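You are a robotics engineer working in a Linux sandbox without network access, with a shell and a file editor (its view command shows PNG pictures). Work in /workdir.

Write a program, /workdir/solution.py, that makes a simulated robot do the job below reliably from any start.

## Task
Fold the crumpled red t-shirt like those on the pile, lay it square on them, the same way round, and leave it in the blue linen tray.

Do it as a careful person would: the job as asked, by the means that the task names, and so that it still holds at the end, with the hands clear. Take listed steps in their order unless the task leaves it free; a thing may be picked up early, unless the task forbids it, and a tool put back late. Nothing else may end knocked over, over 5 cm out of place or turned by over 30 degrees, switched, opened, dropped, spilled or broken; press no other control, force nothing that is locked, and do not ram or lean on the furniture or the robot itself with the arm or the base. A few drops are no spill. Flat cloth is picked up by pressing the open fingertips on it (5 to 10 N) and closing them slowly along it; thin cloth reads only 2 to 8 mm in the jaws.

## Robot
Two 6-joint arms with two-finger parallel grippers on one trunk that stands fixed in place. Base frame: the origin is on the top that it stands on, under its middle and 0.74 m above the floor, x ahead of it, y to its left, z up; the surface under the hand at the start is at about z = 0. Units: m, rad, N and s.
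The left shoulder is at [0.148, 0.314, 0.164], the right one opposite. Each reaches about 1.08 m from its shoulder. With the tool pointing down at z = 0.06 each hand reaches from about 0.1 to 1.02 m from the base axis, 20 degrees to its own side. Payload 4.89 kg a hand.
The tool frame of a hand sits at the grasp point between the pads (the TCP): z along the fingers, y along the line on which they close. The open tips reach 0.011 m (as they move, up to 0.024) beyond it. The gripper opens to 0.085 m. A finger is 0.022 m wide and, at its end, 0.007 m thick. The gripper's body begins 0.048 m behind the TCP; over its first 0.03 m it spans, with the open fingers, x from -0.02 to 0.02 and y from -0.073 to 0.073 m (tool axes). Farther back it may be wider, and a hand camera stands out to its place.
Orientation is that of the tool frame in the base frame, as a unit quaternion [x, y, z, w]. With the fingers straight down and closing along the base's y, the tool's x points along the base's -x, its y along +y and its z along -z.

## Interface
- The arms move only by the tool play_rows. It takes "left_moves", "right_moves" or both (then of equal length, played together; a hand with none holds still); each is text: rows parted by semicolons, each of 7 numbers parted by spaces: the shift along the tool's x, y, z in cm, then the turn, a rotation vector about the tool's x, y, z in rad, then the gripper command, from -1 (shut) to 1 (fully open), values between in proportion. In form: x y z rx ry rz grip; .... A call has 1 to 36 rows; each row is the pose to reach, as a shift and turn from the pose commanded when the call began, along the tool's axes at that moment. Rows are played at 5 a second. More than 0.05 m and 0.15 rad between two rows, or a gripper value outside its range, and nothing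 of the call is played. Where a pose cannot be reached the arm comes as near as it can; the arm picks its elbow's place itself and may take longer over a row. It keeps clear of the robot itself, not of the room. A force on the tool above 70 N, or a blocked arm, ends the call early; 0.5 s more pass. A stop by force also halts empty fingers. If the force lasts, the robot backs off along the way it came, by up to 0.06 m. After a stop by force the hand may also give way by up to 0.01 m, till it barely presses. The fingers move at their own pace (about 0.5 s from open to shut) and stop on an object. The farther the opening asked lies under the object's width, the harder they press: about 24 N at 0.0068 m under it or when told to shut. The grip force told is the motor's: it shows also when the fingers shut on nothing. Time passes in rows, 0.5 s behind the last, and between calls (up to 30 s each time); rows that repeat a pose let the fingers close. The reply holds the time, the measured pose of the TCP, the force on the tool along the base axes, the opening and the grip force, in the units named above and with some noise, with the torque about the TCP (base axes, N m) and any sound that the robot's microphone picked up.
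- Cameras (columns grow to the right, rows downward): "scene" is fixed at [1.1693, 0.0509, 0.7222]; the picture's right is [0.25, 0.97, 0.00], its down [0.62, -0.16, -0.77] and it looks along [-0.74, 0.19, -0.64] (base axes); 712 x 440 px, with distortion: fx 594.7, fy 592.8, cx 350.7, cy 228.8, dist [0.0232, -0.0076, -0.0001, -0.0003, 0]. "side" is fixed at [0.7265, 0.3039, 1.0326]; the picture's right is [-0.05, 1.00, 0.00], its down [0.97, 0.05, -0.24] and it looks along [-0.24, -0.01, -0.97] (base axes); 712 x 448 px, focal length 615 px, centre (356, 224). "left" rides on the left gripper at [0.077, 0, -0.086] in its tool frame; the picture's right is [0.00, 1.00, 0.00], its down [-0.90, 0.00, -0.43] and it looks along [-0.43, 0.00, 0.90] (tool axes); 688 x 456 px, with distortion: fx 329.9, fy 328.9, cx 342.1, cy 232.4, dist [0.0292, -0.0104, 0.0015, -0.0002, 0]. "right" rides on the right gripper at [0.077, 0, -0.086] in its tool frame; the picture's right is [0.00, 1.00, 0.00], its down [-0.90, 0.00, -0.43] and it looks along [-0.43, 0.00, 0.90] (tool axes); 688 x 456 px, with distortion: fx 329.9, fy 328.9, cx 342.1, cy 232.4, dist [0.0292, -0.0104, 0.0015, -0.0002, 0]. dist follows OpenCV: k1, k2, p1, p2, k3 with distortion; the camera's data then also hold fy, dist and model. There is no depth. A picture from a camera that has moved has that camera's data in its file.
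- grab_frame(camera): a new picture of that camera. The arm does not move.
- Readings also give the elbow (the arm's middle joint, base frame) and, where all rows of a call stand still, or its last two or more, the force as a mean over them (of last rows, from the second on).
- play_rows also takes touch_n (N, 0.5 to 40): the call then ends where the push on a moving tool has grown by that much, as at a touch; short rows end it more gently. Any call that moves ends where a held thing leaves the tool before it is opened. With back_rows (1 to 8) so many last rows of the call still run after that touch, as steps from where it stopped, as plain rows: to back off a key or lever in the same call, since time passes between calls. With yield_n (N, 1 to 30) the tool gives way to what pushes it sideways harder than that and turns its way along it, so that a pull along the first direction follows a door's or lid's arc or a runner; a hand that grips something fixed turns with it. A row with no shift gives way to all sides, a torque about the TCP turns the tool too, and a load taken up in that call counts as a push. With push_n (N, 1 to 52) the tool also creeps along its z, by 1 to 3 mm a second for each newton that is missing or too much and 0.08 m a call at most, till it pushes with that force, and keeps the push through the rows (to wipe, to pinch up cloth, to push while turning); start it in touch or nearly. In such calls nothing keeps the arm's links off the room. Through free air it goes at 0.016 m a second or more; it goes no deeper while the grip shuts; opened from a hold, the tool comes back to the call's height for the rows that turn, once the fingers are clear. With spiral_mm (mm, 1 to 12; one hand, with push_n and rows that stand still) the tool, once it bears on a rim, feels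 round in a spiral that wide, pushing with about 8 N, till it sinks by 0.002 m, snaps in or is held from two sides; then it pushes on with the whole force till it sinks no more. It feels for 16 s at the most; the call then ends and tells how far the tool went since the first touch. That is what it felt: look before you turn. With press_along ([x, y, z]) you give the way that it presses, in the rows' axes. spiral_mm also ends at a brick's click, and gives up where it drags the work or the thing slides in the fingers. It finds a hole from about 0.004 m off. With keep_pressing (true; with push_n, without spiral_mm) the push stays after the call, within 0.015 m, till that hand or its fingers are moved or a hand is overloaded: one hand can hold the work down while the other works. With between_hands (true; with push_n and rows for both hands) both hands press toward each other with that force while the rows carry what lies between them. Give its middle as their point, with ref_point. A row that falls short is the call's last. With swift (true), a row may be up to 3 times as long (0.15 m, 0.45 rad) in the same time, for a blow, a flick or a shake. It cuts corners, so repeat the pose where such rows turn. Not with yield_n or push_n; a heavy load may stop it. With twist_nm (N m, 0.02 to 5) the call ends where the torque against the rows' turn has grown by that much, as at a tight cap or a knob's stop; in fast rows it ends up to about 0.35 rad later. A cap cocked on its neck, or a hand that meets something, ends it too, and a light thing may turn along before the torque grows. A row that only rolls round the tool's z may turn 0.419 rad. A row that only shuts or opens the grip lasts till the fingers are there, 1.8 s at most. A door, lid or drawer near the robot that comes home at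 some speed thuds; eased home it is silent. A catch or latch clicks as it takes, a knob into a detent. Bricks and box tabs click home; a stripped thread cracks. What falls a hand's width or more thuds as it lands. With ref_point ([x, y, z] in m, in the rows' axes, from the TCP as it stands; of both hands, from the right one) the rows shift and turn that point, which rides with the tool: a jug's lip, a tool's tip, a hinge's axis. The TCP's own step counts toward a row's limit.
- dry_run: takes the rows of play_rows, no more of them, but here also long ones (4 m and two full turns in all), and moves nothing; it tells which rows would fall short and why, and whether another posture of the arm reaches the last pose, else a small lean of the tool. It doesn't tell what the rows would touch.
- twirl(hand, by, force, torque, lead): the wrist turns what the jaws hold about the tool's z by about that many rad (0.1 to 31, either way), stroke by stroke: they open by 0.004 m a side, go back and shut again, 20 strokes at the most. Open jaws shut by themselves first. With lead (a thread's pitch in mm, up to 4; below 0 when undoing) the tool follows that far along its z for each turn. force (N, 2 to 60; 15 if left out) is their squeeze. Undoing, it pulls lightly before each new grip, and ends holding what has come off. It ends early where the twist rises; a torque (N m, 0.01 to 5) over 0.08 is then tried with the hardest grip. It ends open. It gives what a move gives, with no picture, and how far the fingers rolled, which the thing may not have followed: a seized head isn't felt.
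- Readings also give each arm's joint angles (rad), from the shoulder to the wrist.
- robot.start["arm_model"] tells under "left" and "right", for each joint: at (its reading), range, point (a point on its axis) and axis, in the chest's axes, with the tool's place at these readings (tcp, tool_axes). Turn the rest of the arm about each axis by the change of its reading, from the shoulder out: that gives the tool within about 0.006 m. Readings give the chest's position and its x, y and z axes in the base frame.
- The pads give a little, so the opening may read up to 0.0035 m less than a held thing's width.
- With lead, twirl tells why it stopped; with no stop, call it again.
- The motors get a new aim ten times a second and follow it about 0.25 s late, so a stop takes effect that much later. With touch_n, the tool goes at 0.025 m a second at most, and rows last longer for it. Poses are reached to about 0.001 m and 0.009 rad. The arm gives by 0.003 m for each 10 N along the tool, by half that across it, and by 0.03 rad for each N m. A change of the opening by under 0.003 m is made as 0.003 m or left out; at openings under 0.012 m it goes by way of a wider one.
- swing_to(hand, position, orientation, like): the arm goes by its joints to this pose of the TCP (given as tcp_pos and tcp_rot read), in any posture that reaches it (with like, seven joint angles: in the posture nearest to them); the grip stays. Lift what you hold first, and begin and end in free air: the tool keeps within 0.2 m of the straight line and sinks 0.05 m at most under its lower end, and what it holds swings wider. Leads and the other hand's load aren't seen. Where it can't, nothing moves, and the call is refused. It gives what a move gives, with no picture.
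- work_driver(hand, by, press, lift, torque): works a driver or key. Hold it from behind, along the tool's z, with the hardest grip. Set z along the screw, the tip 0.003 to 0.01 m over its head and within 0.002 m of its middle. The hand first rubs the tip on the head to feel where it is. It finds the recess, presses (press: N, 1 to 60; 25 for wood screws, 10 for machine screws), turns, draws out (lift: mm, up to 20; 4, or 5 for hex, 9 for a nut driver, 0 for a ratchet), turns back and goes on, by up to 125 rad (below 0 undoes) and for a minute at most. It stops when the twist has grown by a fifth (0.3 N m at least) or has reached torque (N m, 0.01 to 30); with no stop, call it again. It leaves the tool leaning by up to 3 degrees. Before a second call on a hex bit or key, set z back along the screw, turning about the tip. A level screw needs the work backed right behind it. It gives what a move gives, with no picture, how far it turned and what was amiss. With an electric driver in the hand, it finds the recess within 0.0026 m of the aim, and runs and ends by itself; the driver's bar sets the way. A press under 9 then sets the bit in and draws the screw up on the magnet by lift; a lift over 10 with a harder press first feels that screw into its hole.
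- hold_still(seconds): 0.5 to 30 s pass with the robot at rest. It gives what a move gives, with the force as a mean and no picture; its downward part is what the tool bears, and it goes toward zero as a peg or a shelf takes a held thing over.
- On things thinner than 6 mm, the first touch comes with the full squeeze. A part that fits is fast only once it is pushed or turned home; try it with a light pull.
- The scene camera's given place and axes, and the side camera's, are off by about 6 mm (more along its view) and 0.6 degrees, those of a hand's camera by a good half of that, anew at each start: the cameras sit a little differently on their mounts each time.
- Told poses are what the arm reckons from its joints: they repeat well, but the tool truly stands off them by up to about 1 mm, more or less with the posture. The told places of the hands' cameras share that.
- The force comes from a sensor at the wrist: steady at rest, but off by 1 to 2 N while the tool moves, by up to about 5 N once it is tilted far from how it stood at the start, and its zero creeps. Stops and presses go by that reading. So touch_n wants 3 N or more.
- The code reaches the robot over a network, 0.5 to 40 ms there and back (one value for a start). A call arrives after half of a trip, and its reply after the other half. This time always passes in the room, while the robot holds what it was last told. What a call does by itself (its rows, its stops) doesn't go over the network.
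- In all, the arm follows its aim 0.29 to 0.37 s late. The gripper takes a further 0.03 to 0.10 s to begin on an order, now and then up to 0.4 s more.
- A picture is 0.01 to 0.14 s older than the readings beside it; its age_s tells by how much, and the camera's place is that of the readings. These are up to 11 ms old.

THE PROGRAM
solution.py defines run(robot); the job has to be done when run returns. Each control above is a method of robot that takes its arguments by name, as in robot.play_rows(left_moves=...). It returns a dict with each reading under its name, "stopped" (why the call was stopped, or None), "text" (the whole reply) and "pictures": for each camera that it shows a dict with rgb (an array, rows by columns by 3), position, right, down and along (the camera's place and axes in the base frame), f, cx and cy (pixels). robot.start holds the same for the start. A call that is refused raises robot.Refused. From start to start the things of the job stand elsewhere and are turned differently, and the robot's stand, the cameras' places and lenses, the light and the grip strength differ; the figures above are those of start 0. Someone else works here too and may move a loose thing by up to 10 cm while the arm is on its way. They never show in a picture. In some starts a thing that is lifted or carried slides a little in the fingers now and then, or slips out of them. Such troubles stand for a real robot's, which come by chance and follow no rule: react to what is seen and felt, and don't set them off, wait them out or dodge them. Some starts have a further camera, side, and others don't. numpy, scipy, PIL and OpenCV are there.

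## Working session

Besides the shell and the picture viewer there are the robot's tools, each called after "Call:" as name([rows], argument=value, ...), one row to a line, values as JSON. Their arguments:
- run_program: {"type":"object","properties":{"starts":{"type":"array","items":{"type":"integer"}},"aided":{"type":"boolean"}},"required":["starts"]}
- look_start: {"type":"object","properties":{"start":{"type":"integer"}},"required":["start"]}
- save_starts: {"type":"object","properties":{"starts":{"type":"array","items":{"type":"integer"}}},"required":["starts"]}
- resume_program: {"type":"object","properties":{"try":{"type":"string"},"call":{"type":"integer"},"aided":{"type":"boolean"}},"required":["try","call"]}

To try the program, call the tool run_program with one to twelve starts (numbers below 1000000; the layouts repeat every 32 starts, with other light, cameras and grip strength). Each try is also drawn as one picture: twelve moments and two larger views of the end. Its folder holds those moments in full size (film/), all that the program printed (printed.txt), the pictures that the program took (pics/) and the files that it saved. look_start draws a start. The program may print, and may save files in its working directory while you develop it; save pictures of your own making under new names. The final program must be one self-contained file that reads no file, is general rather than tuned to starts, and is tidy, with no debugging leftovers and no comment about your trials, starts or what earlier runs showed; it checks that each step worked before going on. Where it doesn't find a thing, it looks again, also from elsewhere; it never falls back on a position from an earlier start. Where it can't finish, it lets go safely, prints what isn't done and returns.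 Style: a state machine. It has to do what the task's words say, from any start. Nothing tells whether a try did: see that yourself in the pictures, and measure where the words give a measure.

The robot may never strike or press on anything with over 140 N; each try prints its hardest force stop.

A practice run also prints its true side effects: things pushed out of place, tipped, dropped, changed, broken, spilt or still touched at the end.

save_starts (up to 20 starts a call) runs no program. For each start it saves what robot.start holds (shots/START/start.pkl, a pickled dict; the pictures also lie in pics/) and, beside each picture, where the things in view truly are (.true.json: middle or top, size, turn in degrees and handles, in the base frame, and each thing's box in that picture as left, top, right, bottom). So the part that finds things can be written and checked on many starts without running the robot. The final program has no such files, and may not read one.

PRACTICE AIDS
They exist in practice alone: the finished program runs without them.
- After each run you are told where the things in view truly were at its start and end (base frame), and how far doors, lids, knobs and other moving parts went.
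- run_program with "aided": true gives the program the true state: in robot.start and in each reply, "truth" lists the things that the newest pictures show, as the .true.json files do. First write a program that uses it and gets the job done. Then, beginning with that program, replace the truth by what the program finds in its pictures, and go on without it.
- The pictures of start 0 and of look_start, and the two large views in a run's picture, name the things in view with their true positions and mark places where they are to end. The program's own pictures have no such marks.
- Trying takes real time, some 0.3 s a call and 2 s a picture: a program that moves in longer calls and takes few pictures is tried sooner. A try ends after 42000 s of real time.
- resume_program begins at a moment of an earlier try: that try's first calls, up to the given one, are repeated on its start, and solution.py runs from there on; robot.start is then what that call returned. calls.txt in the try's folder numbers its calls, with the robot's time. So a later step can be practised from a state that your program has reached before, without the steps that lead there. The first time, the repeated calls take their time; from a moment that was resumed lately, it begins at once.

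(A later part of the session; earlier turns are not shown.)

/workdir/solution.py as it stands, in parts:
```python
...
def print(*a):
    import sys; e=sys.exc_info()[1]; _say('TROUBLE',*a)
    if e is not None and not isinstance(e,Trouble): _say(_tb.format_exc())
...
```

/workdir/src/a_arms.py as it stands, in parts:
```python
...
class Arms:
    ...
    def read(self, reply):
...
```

View /workdir/view/o.jpg

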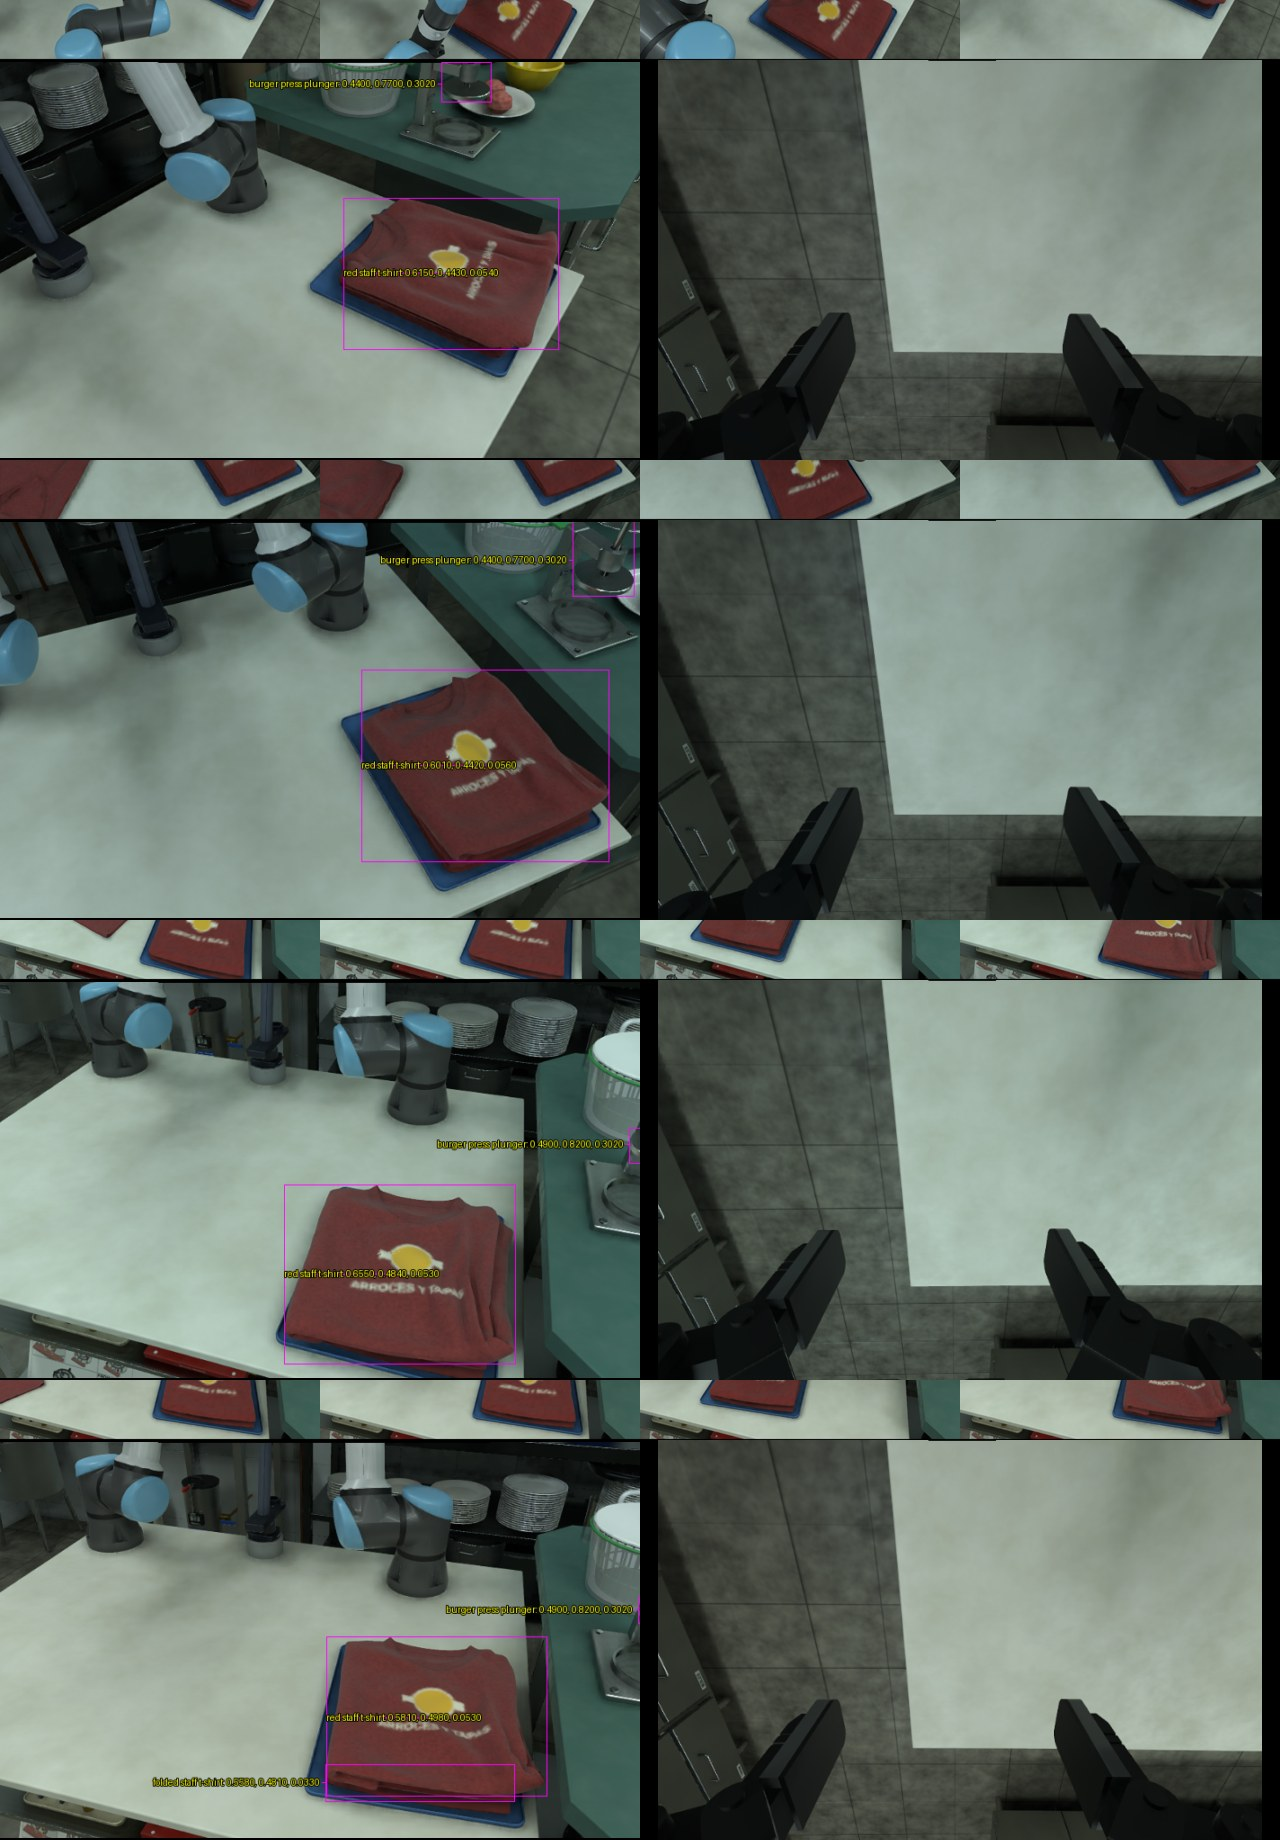

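```bash
cd /workdir; for r in 012_start0 013_start7 014_start33 015_start38; do echo $r; grep -h "^ZIGZAG\|^LAST_INS\|^BITE\|^SIDE_FOLD\|^HALF_OUT\|^PACKET\|lack =\|along = pack" runs/$r/solution.py; done; python3 tools/pk.py runs/013_start* runs/014_start* | cut -c1-330; python3 - <<'E'
import cv2,numpy as np
im=cv2.imread('/workdir/view/o.jpg'); print(im.shape)
t=[im[r*500:(r+1)*500,c*420:(c+1)*420] for r in range(im.shape[0]//500) for c in (1,3)]
t+=[t[0]*0]*(-len(t)%4)
cv2.imwrite('/workdir/view/o.jpg',np.vstack([np.hstack(t[i:i+4]) for i in range(0,len(t),4)]),[1,88])
E
```

```text
012_start0
        self.slack = 0.0
        room.tray, room.slack = None, 0.035
HALF_OUTLINE = np.array([(0, 0.233), (0.406, 0.24), (0.387, 0.292), (0.503, 0.375), (0.603, 0.208), (0.65, 0.075),
SIDE_FOLD = PILE_HALF[1]
PACKET = 0.36
ZIGZAG = [(CARRY, 0.035, 0.51), (0.2, 0.293, 0.278), (0.2, 0.138, 0.172), (0.2, 0.033, 0.067), (0.1, 0, 0.018)]
BITE, TILT, SWEEP = 0.033, 0.45, 0.027
013_start7
        self.slack = 0.0
        room.tray, room.slack = None, 0.035
HALF_OUTLINE = np.array([(0, 0.233), (0.406, 0.24), (0.387, 0.292), (0.503, 0.375), (0.603, 0.208), (0.65, 0.075),
SIDE_FOLD = PILE_HALF[1]
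PACKET = 0.368
ZIGZAG = [(CARRY, 0.055, 0.51), (0.2, 0.313, 0.298), (0.2, 0.15, 0.18), (0.2, 0.033, 0.067), (0.1, 0, 0.018)]
LAST_INSETS = (0.006, 0.02)
BITE, TILT, SWEEP = 0.033, 0.45, 0.027
014_start33
        self.slack = 0.0
        room.tray, room.slack = None, 0.035
HALF_OUTLINE = np.array([(0, 0.233), (0.406, 0.24), (0.387, 0.292), (0.503, 0.375), (0.603, 0.208), (0.65, 0.075),
SIDE_FOLD = PILE_HALF[1]
PACKET = 0.362
ZIGZAG = [(CARRY, 0.087, 0.51, 1), (0.2, 0.345, 0.298, 1), (0.2, 0.16, 0.18, 0.4), (0.2, 0.033, 0.067, 0), (0.1, 0, 0.018, 0)]
LAST_INSETS = (0.006, 0.02)
BITE, TILT, SWEEP = 0.033, 0.45, 0.027
    along = packet.middle - packet.grasps[:, 0] + [-0.005, 0.005]
    lack = np.clip(HALF_OUTLINE[0, 1] - packet.breadth, -0.03, 0.015)
015_start38
        self.slack = 0.0
        room.tray, room.slack = None, 0.035
HALF_OUTLINE = np.array([(0, 0.233), (0.406, 0.24), (0.387, 0.292), (0.503, 0.375), (0.603, 0.208), (0.65, 0.075),
PACKET = 0.362
ZIGZAG = [(CARRY, 0.087, 0.51, 1), (0.2, 0.345, 0.298, 1), (0.2, 0.16, 0.18, 0.4), (0.2, 0.033, 0.067, 0), (0.1, 0, 0.018, 0)]
LAST_INSETS = (0.011, 0.019)
BITE, TILT, SWEEP = 0.036, 0.45, 0.027
    along = packet.middle - packet.grasps[:, 0] + [-0.008, 0.002]
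    lack = np.clip(HALF_OUTLINE[0, 1] - packet.breadth, -0.03, 0.015)
runs/013_start11 corners [[-0.158, 0.134], [-0.136, -0.134], [0.173, -0.149], [0.255, 0.116]] neck [-0.154  0.011] own [[0.092, 0.002], [0.128, -0.019], [-0.02, -0.035], [-0.047, 0.014]] top 0.089
runs/013_start13 corners [[-0.119, 0.144], [-0.132, -0.116], [0.201, -0.123], [0.173, 0.142]] neck [-0.137  0.026] own [[0.114, 0.061], [0.108, -0.078], [0.001, -0.028], [-0.007, 0.059]] top 0.1
runs/013_start7 corners [[-0.133, 0.134], [-0.15, -0.114], [0.196, -0.109], [0.172, 0.144]] neck [-0.126  0.01 ] own [[-0.085, -0.026], [-0.1, 0.11], [-0.02, -0.045], [-0.02, 0.077]] top 0.1
runs/013_start8 corners [[-0.161, -0.106], [0.17, -0.111], [0.175, 0.134], [-0.164, 0.126]] neck [-0.163 -0.003] own [[-0.102, -0.034], [-0.095, 0.116], [-0.048, -0.012], [-0.038, 0.104]] top 0.087
runs/014_start34 corners [[-0.129, 0.122], [-0.132, -0.148], [0.2, -0.145], [0.169, 0.142]] neck [-0.141 -0.03 ] own [[-0.001, -0.042], [-0.045, 0.111], [-0.016, -0.025], [0.012, 0.045]] top 0.09
runs/014_start37 corners [[-0.143, -0.14], [0.213, -0.13], [0.166, 0.165], [-0.155, 0.132]] neck [-0.158  0.018] own [[-0.048, -0.033], [-0.115, 0.113], [-0.034, -0.027], [-0.012, 0.033]] top 0.083
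runs/014_start46 corners [[-0.172, 0.148], [-0.138, -0.142], [0.189, -0.129], [0.158, 0.156]] neck [-0.176 -0.001] own [[-0.106, -0.105], [-0.067, 0.0], [-0.051, -0.033], [-0.03, 0.038]] top 0.082
(2000, 1680, 3)
```

View /workdir/view/o.jpg

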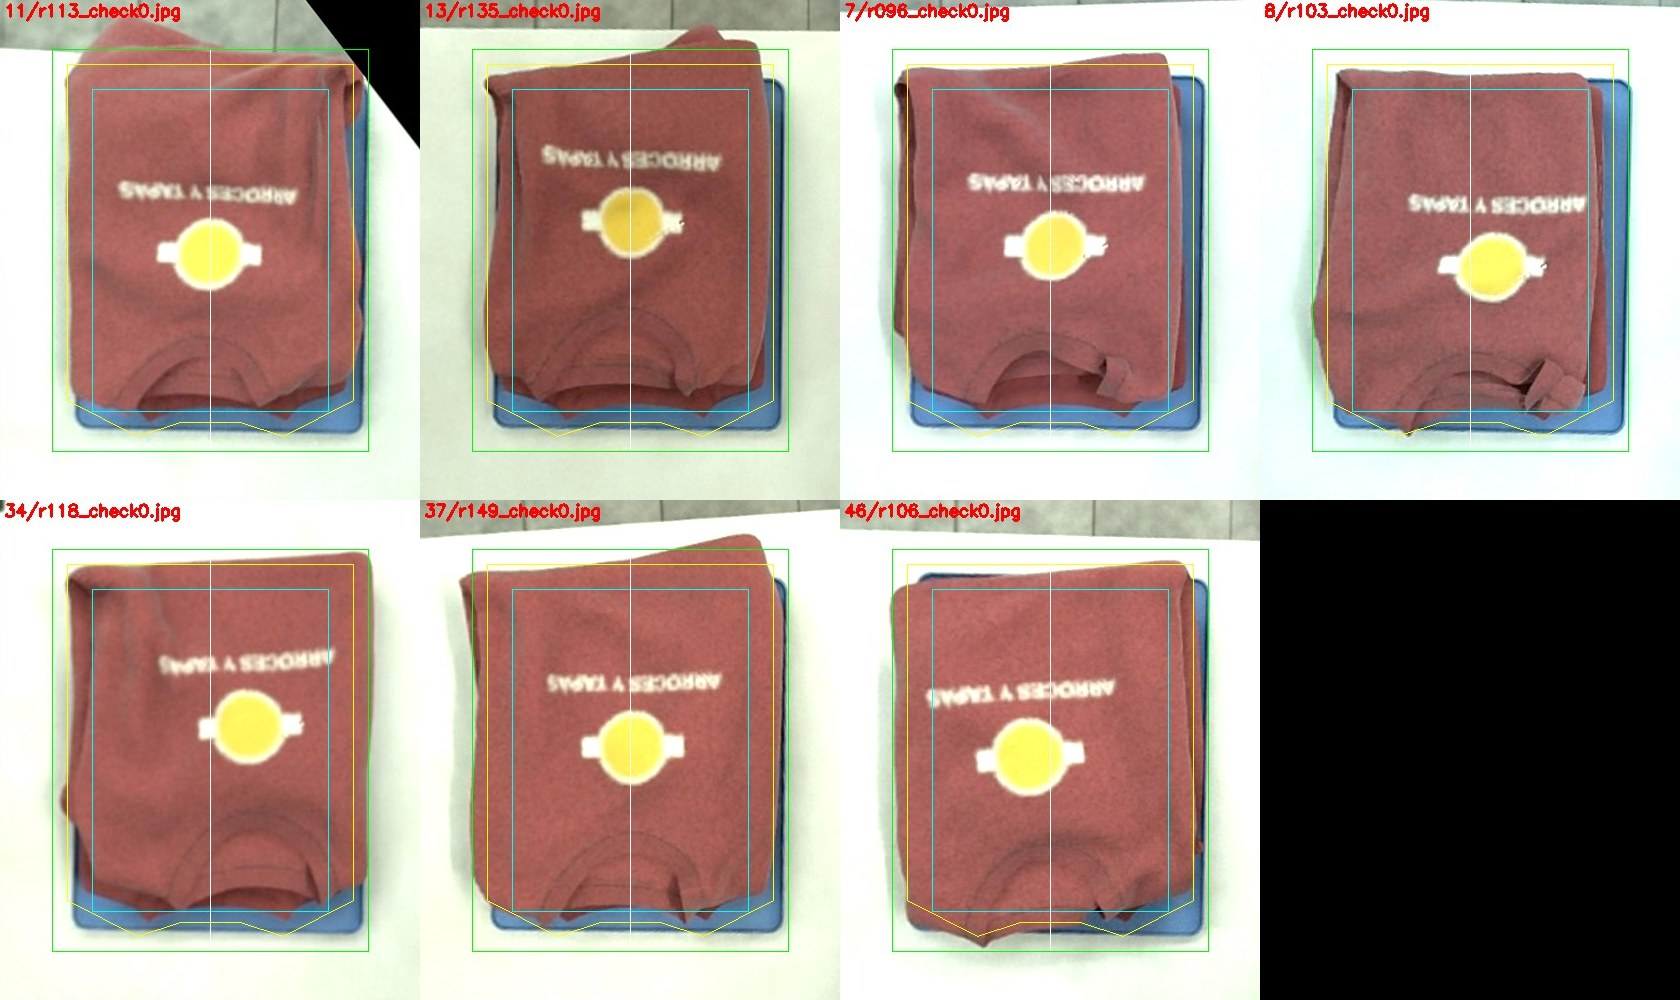

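```bash
cd /workdir; for r in 014_start33 015_start38; do python3 - <<E
import re
s=open('runs/$r/solution.py').read()
out=''
for n in ('def drape_legs','def pile_layout','    def measure','    def drape\(','    def pinch','def raised_places','def folded_places','def hem_places','    def fold_hem'):
    m=re.search(n+r'.*?\n\n(?=\n|    def |    # )',s,re.S); out+=m[0]
open('/tmp/$r.txt','w').write(out)
E
done; diff /tmp/014_start33.txt /tmp/015_start38.txt; grep -n "def pinch" -A32 src/a_arms.py; for s in 38 42 47 48; do sed -n '/STATE drape/,/STATE check/p' runs/015_start$s/log.txt | grep play | tail -7 | cut -c1-200; echo; done
```

```text
18c18
<     along = packet.middle - packet.grasps[:, 0] + [-0.005, 0.005]
---
>     along = packet.middle - packet.grasps[:, 0] + [-0.008, 0.002]
20c20
<     stages = [(speed, {hand: np.array([x, side * (SIDE_FOLD - inset - back - gain * lack), PILE_TOP + height])
---
>     stages = [(speed, {hand: np.array([x, side * (PILE_HALF[1] - inset - back - gain * lack), PILE_TOP + height])
25a26
>         self.restart = self.make_room
34d34
<         hem = max(shirt.local(self.laid), key=lambda place: side * place[1])[0]
36c36
<                   for x in (hem + 0.018 - 0.012 * self.scoops, waists[0] + 0.042)]
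---
>                   for x in (shirt.local(self.hem)[0] + 0.018 - 0.012 * self.scoops, waists[0] + 0.042)]
44a45,47
>         self.scoops += 1
>         if self.scoops < 3:
>             self.restart = self.measure
48,49c51
<         if self.scoops < 2 and (min(map(arms.gap, HANDS)) < FOUR_LAYERS or self.left_behind()):
<             self.scoops += 1
---
>         if self.scoops < 3 and (min(map(arms.gap, HANDS)) < FOUR_LAYERS or self.left_behind()):
52a55
>         self.restart = self.make_room
67,68c70,71
<                 self.play(self.still(hands, [AJAR] * 4, [0, 0, -0.008, -0.013]))
<                 self.play(self.still(hands, [AJAR] * 3 + [SHUT]), push_n=7)
---
>                 self.play({hand: self.still(hand, [AJAR] * 4, [0, 0, -0.008, -0.013]) for hand in hands})
>                 self.play({hand: self.still(hand, [AJAR] * 3 + [SHUT]) for hand in hands}, push_n=7)
74c77
<     return np.c_[along + np.clip(0.53 - along, 0, 0.02), places[:, 1]]
---
>     return np.c_[along + np.clip(0.53 - along, 0, 0.02) + [0, 0.01], places[:, 1] + 0.004 * np.sign(places[0, 1])]
102c105
<         self.scoops = 0
---
>         self.hem, self.scoops = max(self.laid, key=lambda place: side * shirt.local(place)[1]), 0
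458:    def pinch(self, hands, inward=None, press=7):
459-        """Closes fingers that rest on the cloth; those that catch nothing try again, feeling for the pressure."""
460-        self.play({hand: self.closing(hand, inward, press) for hand in hands})
461-        for again in (True, False):
462-            self.holding |= {hand for hand in hands if self.gap(hand) > 0.0014}
463-            hands = [hand for hand in hands if hand not in self.holding]
464-            if not hands:
465-                return
466-            if again:
467-                self.play({hand: self.still(hand, [AJAR] * 4, [0, 0, -0.008, -0.013]) for hand in hands})
468-                self.play({hand: self.still(hand, [AJAR] * 3 + [SHUT]) for hand in hands}, push_n=7)
469-        raise Trouble("a pinch caught no cloth")
470-
471-    def release(self, hands=HANDS):
472-        """Opens the fingers, and draws those that are low clear."""
473-        self.holding -= set(hands)
474-        rises = np.array([0, 0.004, 0.03, 0.07, 0.11])
475-        self.play({hand: self.still(hand, [AJAR] * 5, rises * (self.point(hand)[2] < 0.2)) for hand in hands})
 5394s t=205.1 #103   play  | [0.59, 0.144, 0.529] F[0.5, 0.2, 0.0] g0.0853 | [0.406, -0.42, 0.445] F[0.2, -0.6, 0.2] g0.0853
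 5435s t=210.2 #105   play  | [0.504, -0.118, 0.032] F[-1.5, 0.9, 2.9] g0.0595 | [0.68, -0.267, 0.032] F[0.4, -0.6, 3.4] g0.0595
 5602s t=213.5 #106   play  | [0.489, -0.137, 0.037] F[0.0, 0.1, 1.3] g0.0083 | [0.664, -0.286, 0.037] F[-0.6, -0.9, 0.7] g0.0073
 5691s t=215.4 #108   play  | [0.422, -0.215, 0.19] F[0.4, 0.4, -0.2] g0.0081 | [0.595, -0.361, 0.19] F[-0.3, -0.8, 0.2] g0.0073
 5927s t=221.1 #111   play  | [0.725, 0.207, 0.572] F[-1.5, -0.6, -0.6] g0.0081 | [0.496, 0.185, 0.567] F[2.8, 1.7, -0.3] g0.0065
 6249s t=226.3 #113   play  | [0.726, 0.308, 0.082] F[-2.2, -2.1, 4.0] g0.0081 | [0.484, 0.307, 0.079] F[4.0, -2.0, 1.1] g0.0047
 6362s t=228.6 #115   play  | [0.726, 0.322, 0.19] F[0.9, -0.5, -0.9] g0.0231 | [0.481, 0.317, 0.188] F[1.4, 1.4, -0.5] g0.0229

 4793s t=176.6 #88   play  | [0.506, -0.109, 0.033] F[0.4, 0.3, 2.0] g0.0596 | [0.672, -0.253, 0.032] F[-2.1, 0.3, 3.3] g0.06
 4958s t=179.9 #89   play  | [0.491, -0.127, 0.038] F[0.2, -1.2, 3.1] g0.0076 | [0.656, -0.272, 0.037] F[-1.0, -0.7, 0.9] g0.0076
 5078s t=182.4 #91   play  | [0.426, -0.204, 0.189] F[0.8, 0.7, 1.3] g0.0072 | [0.591, -0.347, 0.19] F[-0.8, 0.3, 0.2] g0.0076
 5333s t=188.0 #94   play  | [0.711, 0.222, 0.572] F[-6.7, -0.1, 0.6] g0.0068 | [0.482, 0.212, 0.572] F[5.8, -0.1, -0.5] g0.0076
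 5570s t=192.9 #96   play  | [0.711, 0.299, 0.082] F[-5.9, 0.3, 5.3] g0.0072 | [0.478, 0.31, 0.08] F[4.9, -2.9, 1.3] g0.0076
 5677s t=195.8 #98   play  | [0.708, 0.314, 0.189] F[-1.7, 0.9, -0.5] g0.0232 | [0.474, 0.32, 0.188] F[-0.4, -1.0, -1.0] g0.0236

 5993s t=220.1 #104   play  | [0.54, -0.118, 0.033] F[-0.9, -0.7, 0.8] g0.0592 | [0.452, -0.34, 0.032] F[-0.6, 0.0, 2.6] g0.0596
 6237s t=223.8 #105   play  | [0.517, -0.11, 0.038] F[-1.3, -1.4, 0.8] g0.0072 | [0.429, -0.33, 0.037] F[0.4, 0.3, 1.2] g0.0068
 6377s t=226.3 #107   play  | [0.423, -0.072, 0.19] F[-1.0, -0.4, -0.5] g0.0072 | [0.333, -0.293, 0.19] F[0.7, 0.2, 0.1] g0.0068
 6620s t=231.3 #110   play  | [0.754, 0.229, 0.57] F[-4.3, 1.3, 0.2] g0.0068 | [0.51, 0.21, 0.571] F[3.6, 0.5, -3.2] g0.0068
 6874s t=236.3 #112   play  | [0.758, 0.308, 0.082] F[-4.6, -0.3, 4.6] g0.0068 | [0.505, 0.316, 0.082] F[5.1, -0.7, -1.3] g0.0065
 6993s t=239.1 #114   play  | [0.754, 0.327, 0.189] F[-0.1, 0.8, -0.4] g0.0229 | [0.5, 0.329, 0.186] F[-0.5, 1.4, -3.1] g0.0236

 6527s t=236.1 #108   play  | [0.592, -0.084, 0.033] F[-0.4, -0.2, 0.5] g0.0608 | [0.666, -0.319, 0.031] F[-0.6, 0.2, 3.7] g0.0604
 6691s t=239.5 #109   play  | [0.568, -0.091, 0.038] F[-0.7, -0.7, 0.6] g0.0068 | [0.641, -0.326, 0.036] F[-0.8, 0.1, 1.8] g0.0064
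 6779s t=241.2 #111   play  | [0.474, -0.118, 0.189] F[0.0, -0.7, -1.4] g0.0068 | [0.546, -0.357, 0.189] F[0.2, 0.2, 1.0] g0.006
 7018s t=246.5 #114   play  | [0.72, 0.275, 0.569] F[-4.7, -0.2, 1.9] g0.0064 | [0.467, 0.229, 0.573] F[3.9, 0.1, -0.7] g0.006
 7232s t=251.6 #116   play  | [0.712, 0.34, 0.081] F[-4.5, -0.8, 5.2] g0.0068 | [0.454, 0.322, 0.083] F[5.8, -0.9, -0.6] g0.0056
 7338s t=254.0 #118   play  | [0.71, 0.355, 0.189] F[-0.1, 0.1, 0.4] g0.0236 | [0.452, 0.329, 0.189] F[-0.2, -0.8, 0.0] g0.0236
<stdin>:4: SyntaxWarning: invalid escape sequence '\('
<stdin>:4: SyntaxWarning: invalid escape sequence '\('
```

```bash
cd /workdir; cp -r src src_v7; cat /tmp/ed.py; grep -n "SIDE_FOLD" src/*.py | cut -c1-150; cat src/b_eyes.py
```

```text
import re
def sub(f,a,b,n=1):
    s=open(f).read(); assert s.count(a)>=1,(f,a); assert n!=1 or s.count(a)==1,(f,a,s.count(a)); open(f,'w').write(s.replace(a,b))
def between(f,a,b,new):
    s=open(f).read(); i=s.index(a); j=s.index(b,i) if b else len(s); open(f,'w').write(s[:i]+new+s[j:])
A,B,C,D=('/workdir/src/'+n for n in('a_arms.py','b_eyes.py','c_job.py','dev.py'))
src/b_eyes.py:237:SHIRT_LENGTH, SHOULDER, SIDE_FOLD = OUTLINE[:, 0].max(), 0.63, 0.132
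src/b_eyes.py:253:    return np.vstack([[(hem, side * SIDE_FOLD), (SHOULDER, side * SIDE_FOLD)], rest])
src/b_eyes.py:398:        frame = Frame(frame.world([0, side * (width - SIDE_FOLD)]), frame.angle + side * math.atan(slope))
src/c_job.py:128:    return np.c_[places[:, 0], side * np.minimum(2 * SIDE_FOLD + GATHER - side * places[:, 1], SIDE_FOLD - 0.038)]
src/c_job.py:133:    return np.array([[INSET, side * (SIDE_FOLD - INSET)], [INSET, -side * 0.2]])
src/c_job.py:144:    grasps = np.array([[0.56, side * (SIDE_FOLD - BITE)], [WAIST + 0.042, side * (SIDE_FOLD - BITE)]])
src/c_job.py:562:        top = frames.world(np.array([[SHIRT_LENGTH, 0.07], [SHIRT_LENGTH, -0.07], [SHOULDER, side * SIDE_FOLD],
src/c_job.py:563:                                     [SHOULDER, -side * SIDE_FOLD]])[:, None])
src/c_job.py:806:        grasps = [(x, side * (min(cloth.edge(shirt, (x, 0), (0, side)), SIDE_FOLD + 0.004) - BITE - 0.004 * self.scoops))


# ---------------------------------------------------------------- seeing

CELL = 0.0025
CORNER = np.array([-0.4, -0.85])
GRID = CORNER + CELL * np.stack(np.meshgrid(np.arange(620), np.arange(760), indexing="ij"), -1).astype(np.float32)
FINGER = np.array([[x, y, z] for x in (-0.017, 0.017)
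                   for y, z in [(0.038, 0.016), (0.06, 0.016), (0.03, -0.05), (0.09, -0.025), (0.09, -0.05)]])


def project(picture, points):
    offset = points - np.float32(picture["position"])
    x, y, depth = (offset @ np.float32(picture[axis]) for axis in ("right", "down", "along"))
    x, y = x / np.maximum(depth, 1e-3), y / np.maximum(depth, 1e-3)
    k1, k2, p1, p2, k3 = np.float32(picture.get("dist", [0] * 5))
    r2 = np.minimum(x * x + y * y, 3)
    gain = 1 + r2 * (k1 + r2 * (k2 + r2 * k3))
    x, y = (x * gain + np.clip(2 * p1 * x * y + p2 * (r2 + 2 * x * x), -0.1, 0.1),
            y * gain + np.clip(2 * p2 * x * y + p1 * (r2 + 2 * y * y), -0.1, 0.1))
    return np.stack([picture["f"] * x + picture["cx"], picture.get("fy", picture["f"]) * y + picture["cy"]], -1), depth


def sample(image, points, blank=0):
    """Values of a map of the table at points."""
    cells = ((np.asarray(points) - CORNER) / CELL).astype(np.float32)
    rows = cells.reshape(-1, cells.shape[-2] if cells.ndim > 1 else 1, 2)
    values = cv2.remap(image.astype(np.float32, copy=False), rows[..., 1], rows[..., 0], cv2.INTER_LINEAR,
                       borderValue=blank)
    return values.reshape(cells.shape[:-1])


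def disc(radius):
    size = 2 * round(radius / CELL) + 1
    return cv2.getStructuringElement(cv2.MORPH_ELLIPSE, (size, size))


def morph(mask, operation, radius):
    return cv2.morphologyEx(mask.astype(np.uint8), operation, disc(radius)) > 0


def distance_to(mask):
    return cv2.distanceTransform((~mask).astype(np.uint8), cv2.DIST_L2, 5) * CELL


def signed_distance(outline):
    """A map of how far inside an outline each place is."""
    mask = np.zeros(GRID.shape[:2], np.uint8)
    cv2.fillPoly(mask, [((outline - CORNER) / CELL)[:, ::-1].round().astype(np.int32)], 1)
    return distance_to(mask == 0) - distance_to(mask > 0)


def largest(mask):
    """The largest patch of a mask, with its holes filled."""
    patch = np.zeros(mask.shape, np.uint8)
    rings, _ = cv2.findContours(mask.astype(np.uint8), cv2.RETR_EXTERNAL, cv2.CHAIN_APPROX_NONE)
    if rings:
        cv2.drawContours(patch, [max(rings, key=cv2.contourArea)], 0, 1, -1)
    return patch > 0


def area(mask):
    return mask.sum() * CELL ** 2


def box(half):
    return np.array([[1, 1], [-1, 1], [-1, -1], [1, -1]]) * half


def inner_points(outline, step):
    """A lattice of points that fills an outline."""
    low, high = outline.min(0), outline.max(0)
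    counts = np.ceil((high - low) / step)
    axes = [a + (np.arange(n) + 0.5) / n * (b - a) for a, b, n in zip(low, high, counts)]
    ring = outline.astype(np.float32)
    return np.array([p for p in itertools.product(*axes) if cv2.pointPolygonTest(ring, p, False) > 0])


def rim_points(outline, step):
    """Points all along an outline."""
    return np.vstack([np.linspace(a, b, math.ceil(length(b - a) / step), endpoint=False)
                      for a, b in zip(outline, np.roll(outline, -1, 0))])


def cover_points(outline):
    return np.vstack([inner_points(outline, 0.07), rim_points(outline, 0.05)])


def fit(points, evidence, guesses, blur=0.006):
    """The frame, at or near one of the guesses, in which the points gather the most evidence."""
    coarse, fine = (cv2.GaussianBlur(evidence.astype(np.float32), (0, 0), width / CELL) for width in (0.02, blur))

    def descend(image, start, reach):
        return minimize(lambda p: -sample(image, Frame(p[:2], p[2]).world(points)).mean(), start, method="Nelder-Mead",
                        options=dict(initial_simplex=start + reach * np.diag([1, 1, 3, 0])[:, :3],
                                     xatol=reach / 30, fatol=1, maxfev=150))

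    rough = sorted((descend(coarse, np.r_[g.origin, g.angle], 0.04) for g in guesses), key=lambda r: r.fun)
    best = min((descend(fine, r.x, 0.012) for r in rough[:3]), key=lambda r: r.fun)
    return Frame(best.x[:2], best.x[2])


class View:
    """A hand camera's picture in colours relative to the table's, and the part that the robot leaves clear."""

    def __init__(self, picture, hand, arms):
        self.picture = picture
        rgb = cv2.GaussianBlur(picture["rgb"].astype(np.float32), (0, 0), 0.7)
        clear = np.ones(rgb.shape[:2], np.uint8)
        for arm in HANDS:
            spheres = arm_shape(arm, arms.pose[arm][None])[0][0][:-10 if arm == hand else None]
            pixels, depth = project(picture, spheres)
            for (u, v), z, radius in zip(pixels, depth, RADII):
                if z > 0.07:
                    stretch = math.hypot(picture["f"], u - picture["cx"], v - picture["cy"])
                    if stretch < 2.2 * picture["f"]:
                        cv2.circle(clear, (int(u), int(v)), int(stretch * (radius + 0.012) / z), 0, -1)
        turn = attitude(arms.pose[hand][None])[0]
        for side in (1, -1):
            corners = arms.point(hand) + turn.apply(FINGER * [1, side, 1] - FINGERTIP * UP)
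            cv2.fillConvexPoly(clear, cv2.convexHull(project(picture, corners)[0].astype(np.int32)), 0)
        pixels = rgb[clear > 0][::7]
        low, high = np.percentile(pixels.min(1), [80, 95])
        white = pixels[(pixels.min(1) >= low) & (pixels.min(1) <= high)].mean(0)
        self.layers = np.dstack([rgb / white, clear]).astype(np.float32)

    def from_above(self, height):
        pixels, depth = project(self.picture, np.dstack([GRID, np.full(GRID.shape[:2], height, np.float32)]))
        layers = cv2.remap(self.layers, pixels.astype(np.float32), None, cv2.INTER_LINEAR)
        return layers[..., :3], (layers[..., 3] > 0.99) & (depth > 0.05)


class Plan:
    """What some views show of a level plane, as maps."""

    def __init__(self, views, height):
        shape = GRID.shape[:2]
        self.seen, self.blue, self.yellow, unlike = (np.zeros(shape, bool) for _ in range(4))
        self.light = np.zeros(shape, np.float32)
        for view in views:
            colour, clear = view.from_above(height)
            r, g, b = np.moveaxis(colour, -1, 0)
            self.seen |= clear
            self.blue |= clear & (b - r > 0.35 * b + 0.03) & (b > 1.2 * g)
            yellow = clear & (r - b > 0.4 * r + 0.1) & (g > 0.68 * r)
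            self.yellow |= yellow
            unlike |= clear & ~yellow & (r - (g + b) / 2 < 0.22 * r + 0.015)
            self.light = np.maximum(self.light, colour.min(-1) * clear)
        self.red = morph(self.seen & ~unlike, cv2.MORPH_OPEN, 0.003)
        self.yellow = morph(self.yellow, cv2.MORPH_OPEN, 0.005)


def find_tray(views, last=None):
    """The tray's frame: blue along its rim, red inside and nothing of either around it."""
    plan = Plan(views, TRAY_RIM)
    rim = plan.blue & (distance_to(plan.red) < 0.04) & (distance_to(plan.light > 0.6) < 0.04)
    patch = largest(morph(rim, cv2.MORPH_DILATE, 0.04)) & rim
    if area(patch) < (0.003 if last is None else 0.0002):
        raise Unseen("the tray is not in sight")
    near = np.minimum(distance_to(patch), distance_to(plan.yellow & (distance_to(patch) < 0.25))) < 0.2
    if last is not None:
        near |= outside_box(last.local(GRID), TRAY_HALF) < 0.02
    pile = plan.red & near
    evidence = 2.0 * (plan.blue | plan.yellow) + 0.3 * pile - (plan.seen & ~plan.blue & ~pile)
    guesses = [Frame(GRID[mask].mean(0), angle) for mask in (patch, pile, plan.yellow & near) if mask.any()
               for angle in np.arange(4) * PI / 4]
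    if last is not None:
        guesses = [last] + [guess for guess in guesses if length(guess.origin - last.origin) < 0.13]
    tray = fit(inner_points(box(TRAY_HALF), 0.008), evidence, guesses, 0.004)
    return tray, sample(plan.seen, tray.world(inner_points(box(TRAY_HALF + 0.02), 0.02))).mean()


def tray_strays(views, room):
    """Whether the tray's rim shows beside the place where it was last seen."""
    beside = np.abs(room.off_tray(GRID) - 0.075) < 0.055
    return area(Plan(views, TRAY_RIM).blue & beside & (room.free(GRID) > 0.01)) > 0.0006


def find_pile(views, tray):
    """The frame of the pile's top shirt, whose x points away from the collar."""
    plan = Plan(views, PILE_TOP)
    top = largest(plan.red & (outside_box(tray.local(GRID), TRAY_HALF) < 0.02))
    points = inner_points(PILE_OUTLINE, 0.006)
    return fit(points, 2.0 * top - plan.seen, [tray, Frame(tray.origin, tray.angle + PI)], 0.004)


def packet_flaws(views, pile):
    """How the shirt on the pile differs from those under it, each as a share of what is allowed."""
    plan = Plan(views, PILE_TOP + 0.012)
    local = pile.local(GRID)
    outside = outside_box(local, PILE_HALF)
    top = largest(morph(plan.red & (outside < 0.06), cv2.MORPH_OPEN, 0.005))
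    mark = plan.yellow & top
    if not 0.6 < area(mark) / PRINT_AREA < 1.4:
        return {"print hidden": np.inf}
    along, across = np.abs(local[mark].mean(0) - PILE_PRINT)
    return {"sticking out": outside[top].max() / 0.019, "off the middle": across / 0.026, "too far along": along / 0.028}


def find_table(views, tray):
    """The table's frame and half size, from the straight lines where its pale top ends."""
    plan = Plan(views, 0.0)
    light = cv2.GaussianBlur(plan.light, (0, 0), 1.5)
    slope = np.dstack(np.gradient(light))
    plain = morph(plan.seen & ~plan.red & ~plan.blue, cv2.MORPH_ERODE, 0.012)
    edge = plain & (length(slope) > 0.022) & (light > 0.5) & (outside_box(tray.local(GRID), TRAY_HALF) > 0.005)
    points, outward, weight = GRID[edge], bearing(-slope[edge]), length(slope[edge])
    pale = GRID[largest(morph(light > 0.65, cv2.MORPH_OPEN, 0.02))]
    best = (-1,)
    for angle in tray.angle + np.arange(-0.3, 0.3, 0.01):
        score, limits = 0, []
        for normal in angle + np.arange(4) * PI / 2:
            facing = np.abs(wrap(outward - normal)) < 0.35
            least = max(tray.origin @ unit(normal) + 0.14, *(base[:2] @ unit(normal) + 0.04 for base in BASES.values()))
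            votes, bins = np.histogram(points[facing] @ unit(normal), np.arange(least, 1.2, 0.004),
                                       weights=weight[facing])
            votes = np.convolve(votes, [1, 2, 1], "same")
            score += votes.max()
            limits.append(bins[votes.argmax()] + 0.002 if votes.max() > 15 else None)
        best = max(best, (score, angle, limits))
    _, angle, limits = best
    far, left, near, right = (limit or np.percentile(pale @ unit(angle + k * PI / 2), 99.5)
                              for k, limit in enumerate(limits))
    return Frame([0, 0], angle).moved([(far - near) / 2, (left - right) / 2]), np.array([far + near, left + right]) / 2


def symmetric(half):
    return np.vstack([half, np.flip(half, 0) * [1, -1]])


# The flat shirt: x from the hem toward the collar, y to the left of that.
HALF_OUTLINE = np.array([(0, 0.233), (0.406, 0.24), (0.387, 0.292), (0.503, 0.375), (0.603, 0.208), (0.65, 0.075),
                         (0.632, 0.03)])
OUTLINE = symmetric(HALF_OUTLINE)
COVER = cover_points(OUTLINE)
INSIDE = signed_distance(OUTLINE)
SHIRT_LENGTH, SHOULDER, SIDE_FOLD = OUTLINE[:, 0].max(), 0.63, 0.132
PILE_OUTLINE = symmetric(np.array([PILE_HALF, (-0.15, 0.143), (-0.186, 0.073), (-0.172, 0.03)]))
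# The points to take the shirt by, by kind and side: the place and the way that it faces.
CORNERS = {(kind, side): (place * np.array([1, side]), side * way) for side in (1, -1) for kind, place, way in
           [("hem", HALF_OUTLINE[0], 0.75 * PI), ("sleeve", HALF_OUTLINE[3], 0.435 * PI), ("shoulder", (0.585, 0.238), 0.54)]}
BODY_RIM = np.array([(x, y) for x, y in rim_points(OUTLINE, 0.05) if x < 0.37 or abs(y) < 0.17])
PRINT, PILE_PRINT, PRINT_AREA = np.array([0.465, 0.0]), np.array([0.012, 0.0]), 0.0028
COLLAR = np.array([0.636, 0.0])
INSET = 0.02
HOLDS = [place - INSET * unit(bearing(place - COVER.mean(0))) for place in rim_points(OUTLINE, 0.035)]


def folded_outline(side, hem):
    """The outline with one side folded in, from the collar to a line across the body."""
    rest = OUTLINE[5:] * [1, side]
    rest[-1, 0] = hem
    return np.vstack([[(hem, side * SIDE_FOLD), (SHOULDER, side * SIDE_FOLD)], rest])


def fallen(outline, side):
    """An outline whose sleeve on one side has fallen over."""
    return outline[side * outline[:, 1] < 0.25]


def grasp_place(corner):
    place, way = CORNERS[corner]
    return place - INSET * unit(way)


class Cloth:
    """The loose shirt as it lies on the table."""

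    def __init__(self, views, room):
        plan = Plan(views, 0.006)
        self.bare = (room.on_table(GRID) > 0.005) & (room.off_tray(GRID) > 0.01)
        self.known = plan.seen & self.bare
        red = morph(plan.red & (room.on_table(GRID) > -0.02) & (room.off_tray(GRID) > 0.01), cv2.MORPH_CLOSE, 0.003)
        self.mask = largest(red)
        self.area = area(self.mask)
        if self.area < 0.004:
            raise Unseen("the shirt is not in sight")
        self.print = plan.yellow & self.mask
        self.face_up = area(self.print) > 0.001
        self.lettered = area(morph(self.mask, cv2.MORPH_ERODE, 0.04) & ~plan.red & (plan.light > 0.45)) > 0.00015
        self.centre = GRID[self.mask].mean(0)
        self.clear = self.known & ~self.mask
        self.hidden = area(morph(self.mask, cv2.MORPH_DILATE, 0.01) & self.bare & ~plan.seen)
        rim = self.mask & ~morph(self.mask, cv2.MORPH_ERODE, CELL) & (distance_to(self.clear) < 0.006)
        self.rim = GRID[rim].astype(float)
        self.evidence = 1.0 * self.mask - self.clear

    def match(self, outlines, angles):
        """The frame in which one of some outlines covers the cloth best, and their intersection over union."""
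        found = []
        for outline in outlines:
            points = inner_points(outline, 0.01)
            middle = points.mean(0)
            frame = fit(points - middle, self.evidence, [Frame(self.centre, angle) for angle in angles]).moved(-middle)
            size = cv2.contourArea(outline.astype(np.float32))
            both, bare = (sample(mask, frame.world(points)).mean() * size for mask in (self.mask, self.clear))
            found.append((frame, both / (area(self.mask & self.known) + bare)))
        return max(found, key=lambda pair: pair[1])

    def align(self, frame, points):
        """The frame near a given one that puts the collar and the sides on the cloth's rim, and how far points are from it."""
        distance = np.abs(distance_to(self.mask) - distance_to(~self.mask))
        middle = PRINT
        frame = fit(BODY_RIM[BODY_RIM[:, 0] > 0.1] - middle, np.exp(-distance / 0.015) * self.known, [frame.moved(middle)], CELL).moved(-middle)
        places = frame.world(points)
        return frame, np.where(sample(self.known, places) > 0.5, sample(distance, places), np.nan)

    def doubled(self, ends):
        """Fits a shirt that is doubled along a line near the ends that it was held by.

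        Returns the intersection over union, that line's frame on the flat shirt and on the table, and
        how much of each layer is gathered in pleats along it.
        """
        line = Frame(ends.mean(0), bearing(ends[1] - ends[0]))
        line = Frame(line.origin, line.angle + PI * (line.local(self.centre)[1] < 0))
        points = GRID[::5, ::5][(self.mask | self.clear & (distance_to(self.mask) < 0.2))[::5, ::5]]
        mask = sample(self.mask, points) > 0.5

        def frames(held, change):
            return (Frame(held.world([0, change[0]]), held.angle + change[1]),
                    Frame(line.world(change[2:4]), line.angle + change[4]), abs(change[5]))

        def misfit(change, held):
            held, fold, pleats = frames(held, change)
            local = fold.local(points)
            depth = np.maximum(*(sample(INSIDE, held.world((local + [0, pleats]) * [1, flip]), -1) for flip in (1, -1)))
            cover = np.clip(0.5 + np.minimum(depth, local[:, 1]) / 0.03, 0, 1)
            return (3 * np.sum((change * [1, 0.3, 1, 0.5, 0.3, 0.7]) ** 2)
                    - cover[mask].sum() / (mask.sum() + cover[~mask].sum()))

        start, span = np.array([0, 0, 0, -0.02, 0, 0.05]), min(length(ends[1] - ends[0]), 0.75)
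        holds = [Frame((p + q) / 2, bearing(q - p)) for p, q in itertools.permutations(HOLDS, 2)
                 if p[1] > 0 and abs(length(q - p) - span) < 0.035]
        simplex = start + np.diag([0.03, 0.08, 0.03, 0.03, 0.08, 0.04, 0])[:, :6]
        fits = [(minimize(misfit, start, (held,), "Nelder-Mead", options=dict(initial_simplex=simplex, maxfev=170)), held)
                for held in sorted(holds, key=lambda held: misfit(start, held))[:8]]
        if not fits:
            return 0, None, None, 0
        best, held = min(fits, key=lambda pair: pair[0].fun)
        return (-best.fun, *frames(held, best.x))

    def as_laid(self, ends):
        """Places for the fingers on the corners that lie open after the shirt was laid down doubled."""
        likeness, held, fold, pleats = self.doubled(ends)
        if likeness < 0.72:
            return {}
        mirror = int(np.sign(held.local(PRINT)[1]))
        grasps = {}
        for (kind, side), (place, way) in CORNERS.items():
            x, y = held.local(place)
            point = fold.world([x, max(abs(y) - pleats, 0)])
            if abs(y) > pleats + 0.05 and sample(INSIDE, held.world([x, -y]), -1) < -0.02:
                grasps[kind, side * mirror] = self.grasp_near(point, fold.angle + np.sign(y) * (way - held.angle), 0.09)
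            elif length(ends - point).min() < 0.1:
                end = ends[length(ends - point).argmin()]
                grasps[kind, side * mirror] = self.grasp_near(end, bearing(end - ends.mean(0)), 0.09)
        return grasps

    def grasp_near(self, place, way, radius=0.06):
        """A place for the fingers just inside the cloth's point that sticks out that way near a place."""
        near = self.rim[length(self.rim - place) < radius]
        if not len(near):
            return None
        tip = near[((near - place) @ unit(way) - 0.25 * length(near - place)).argmax()]
        inward = GRID[self.mask & (length(GRID - tip) < 0.04)].mean(0) - tip
        return tip + INSET * inward / length(inward)

    def tips(self):
        """Points of the outline with the way that they point, those that stick out the most first."""
        core = morph(self.mask, cv2.MORPH_OPEN, 0.0225)
        height = sample(distance_to(core if core.any() else self.mask) * (distance_to(self.print) > 0.06), self.rim)
        found = []
        for k in np.argsort(-height):
            if all(length(self.rim[k] - place) > 0.06 for place, _ in found):
                inward = GRID[self.mask & (length(GRID - self.rim[k]) < 0.04)].mean(0) - self.rim[k]
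                found.append((self.rim[k], bearing(-inward)))
            if len(found) == 6:
                break
        return found

    def edge(self, frame, start, way):
        """How far the cloth goes from a point of a frame along a direction of it, over a strip some centimetres wide."""
        along = np.arange(0, 0.5, CELL / 2)
        across = np.array([-way[1], way[0]]) * np.linspace(-0.015, 0.015, 5)[:, None, None]
        inside = sample(self.mask, frame.world(np.add(start, along[:, None] * way + across))) > 0.5
        return np.median(along[inside.argmin(1)])

    def straightened(self, frame, side):
        """The frame, turned about the collar, in which one side of the flat shirt is as far out as it should be."""
        excess = self.edge(frame, (0.3, 0), (0, side)) - HALF_OUTLINE[0, 1]
        return Frame(frame.world(COLLAR), frame.angle - side * math.atan2(excess, COLLAR[0] - 0.3)).moved(-COLLAR)

    def squared(self, frame, side, stations, turn=0.3):
        """The frame, turned from a given one by so much at most, that fits a folded side's crease and the collar's top."""
        edges = [self.edge(frame, (x, 0), (0, side)) for x in stations]
        slope = np.clip(np.polyfit(stations, edges, 1)[0], -turn, turn)
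        width = np.median(edges - slope * np.array(stations))
        frame = Frame(frame.world([0, side * (width - SIDE_FOLD)]), frame.angle + side * math.atan(slope))
        top = 0.55 + max(self.edge(frame, (0.55, y), (1, 0)) for y in (0.08, 0.06, -0.06, -0.08))
        return frame.moved([top - SHIRT_LENGTH, 0])
```

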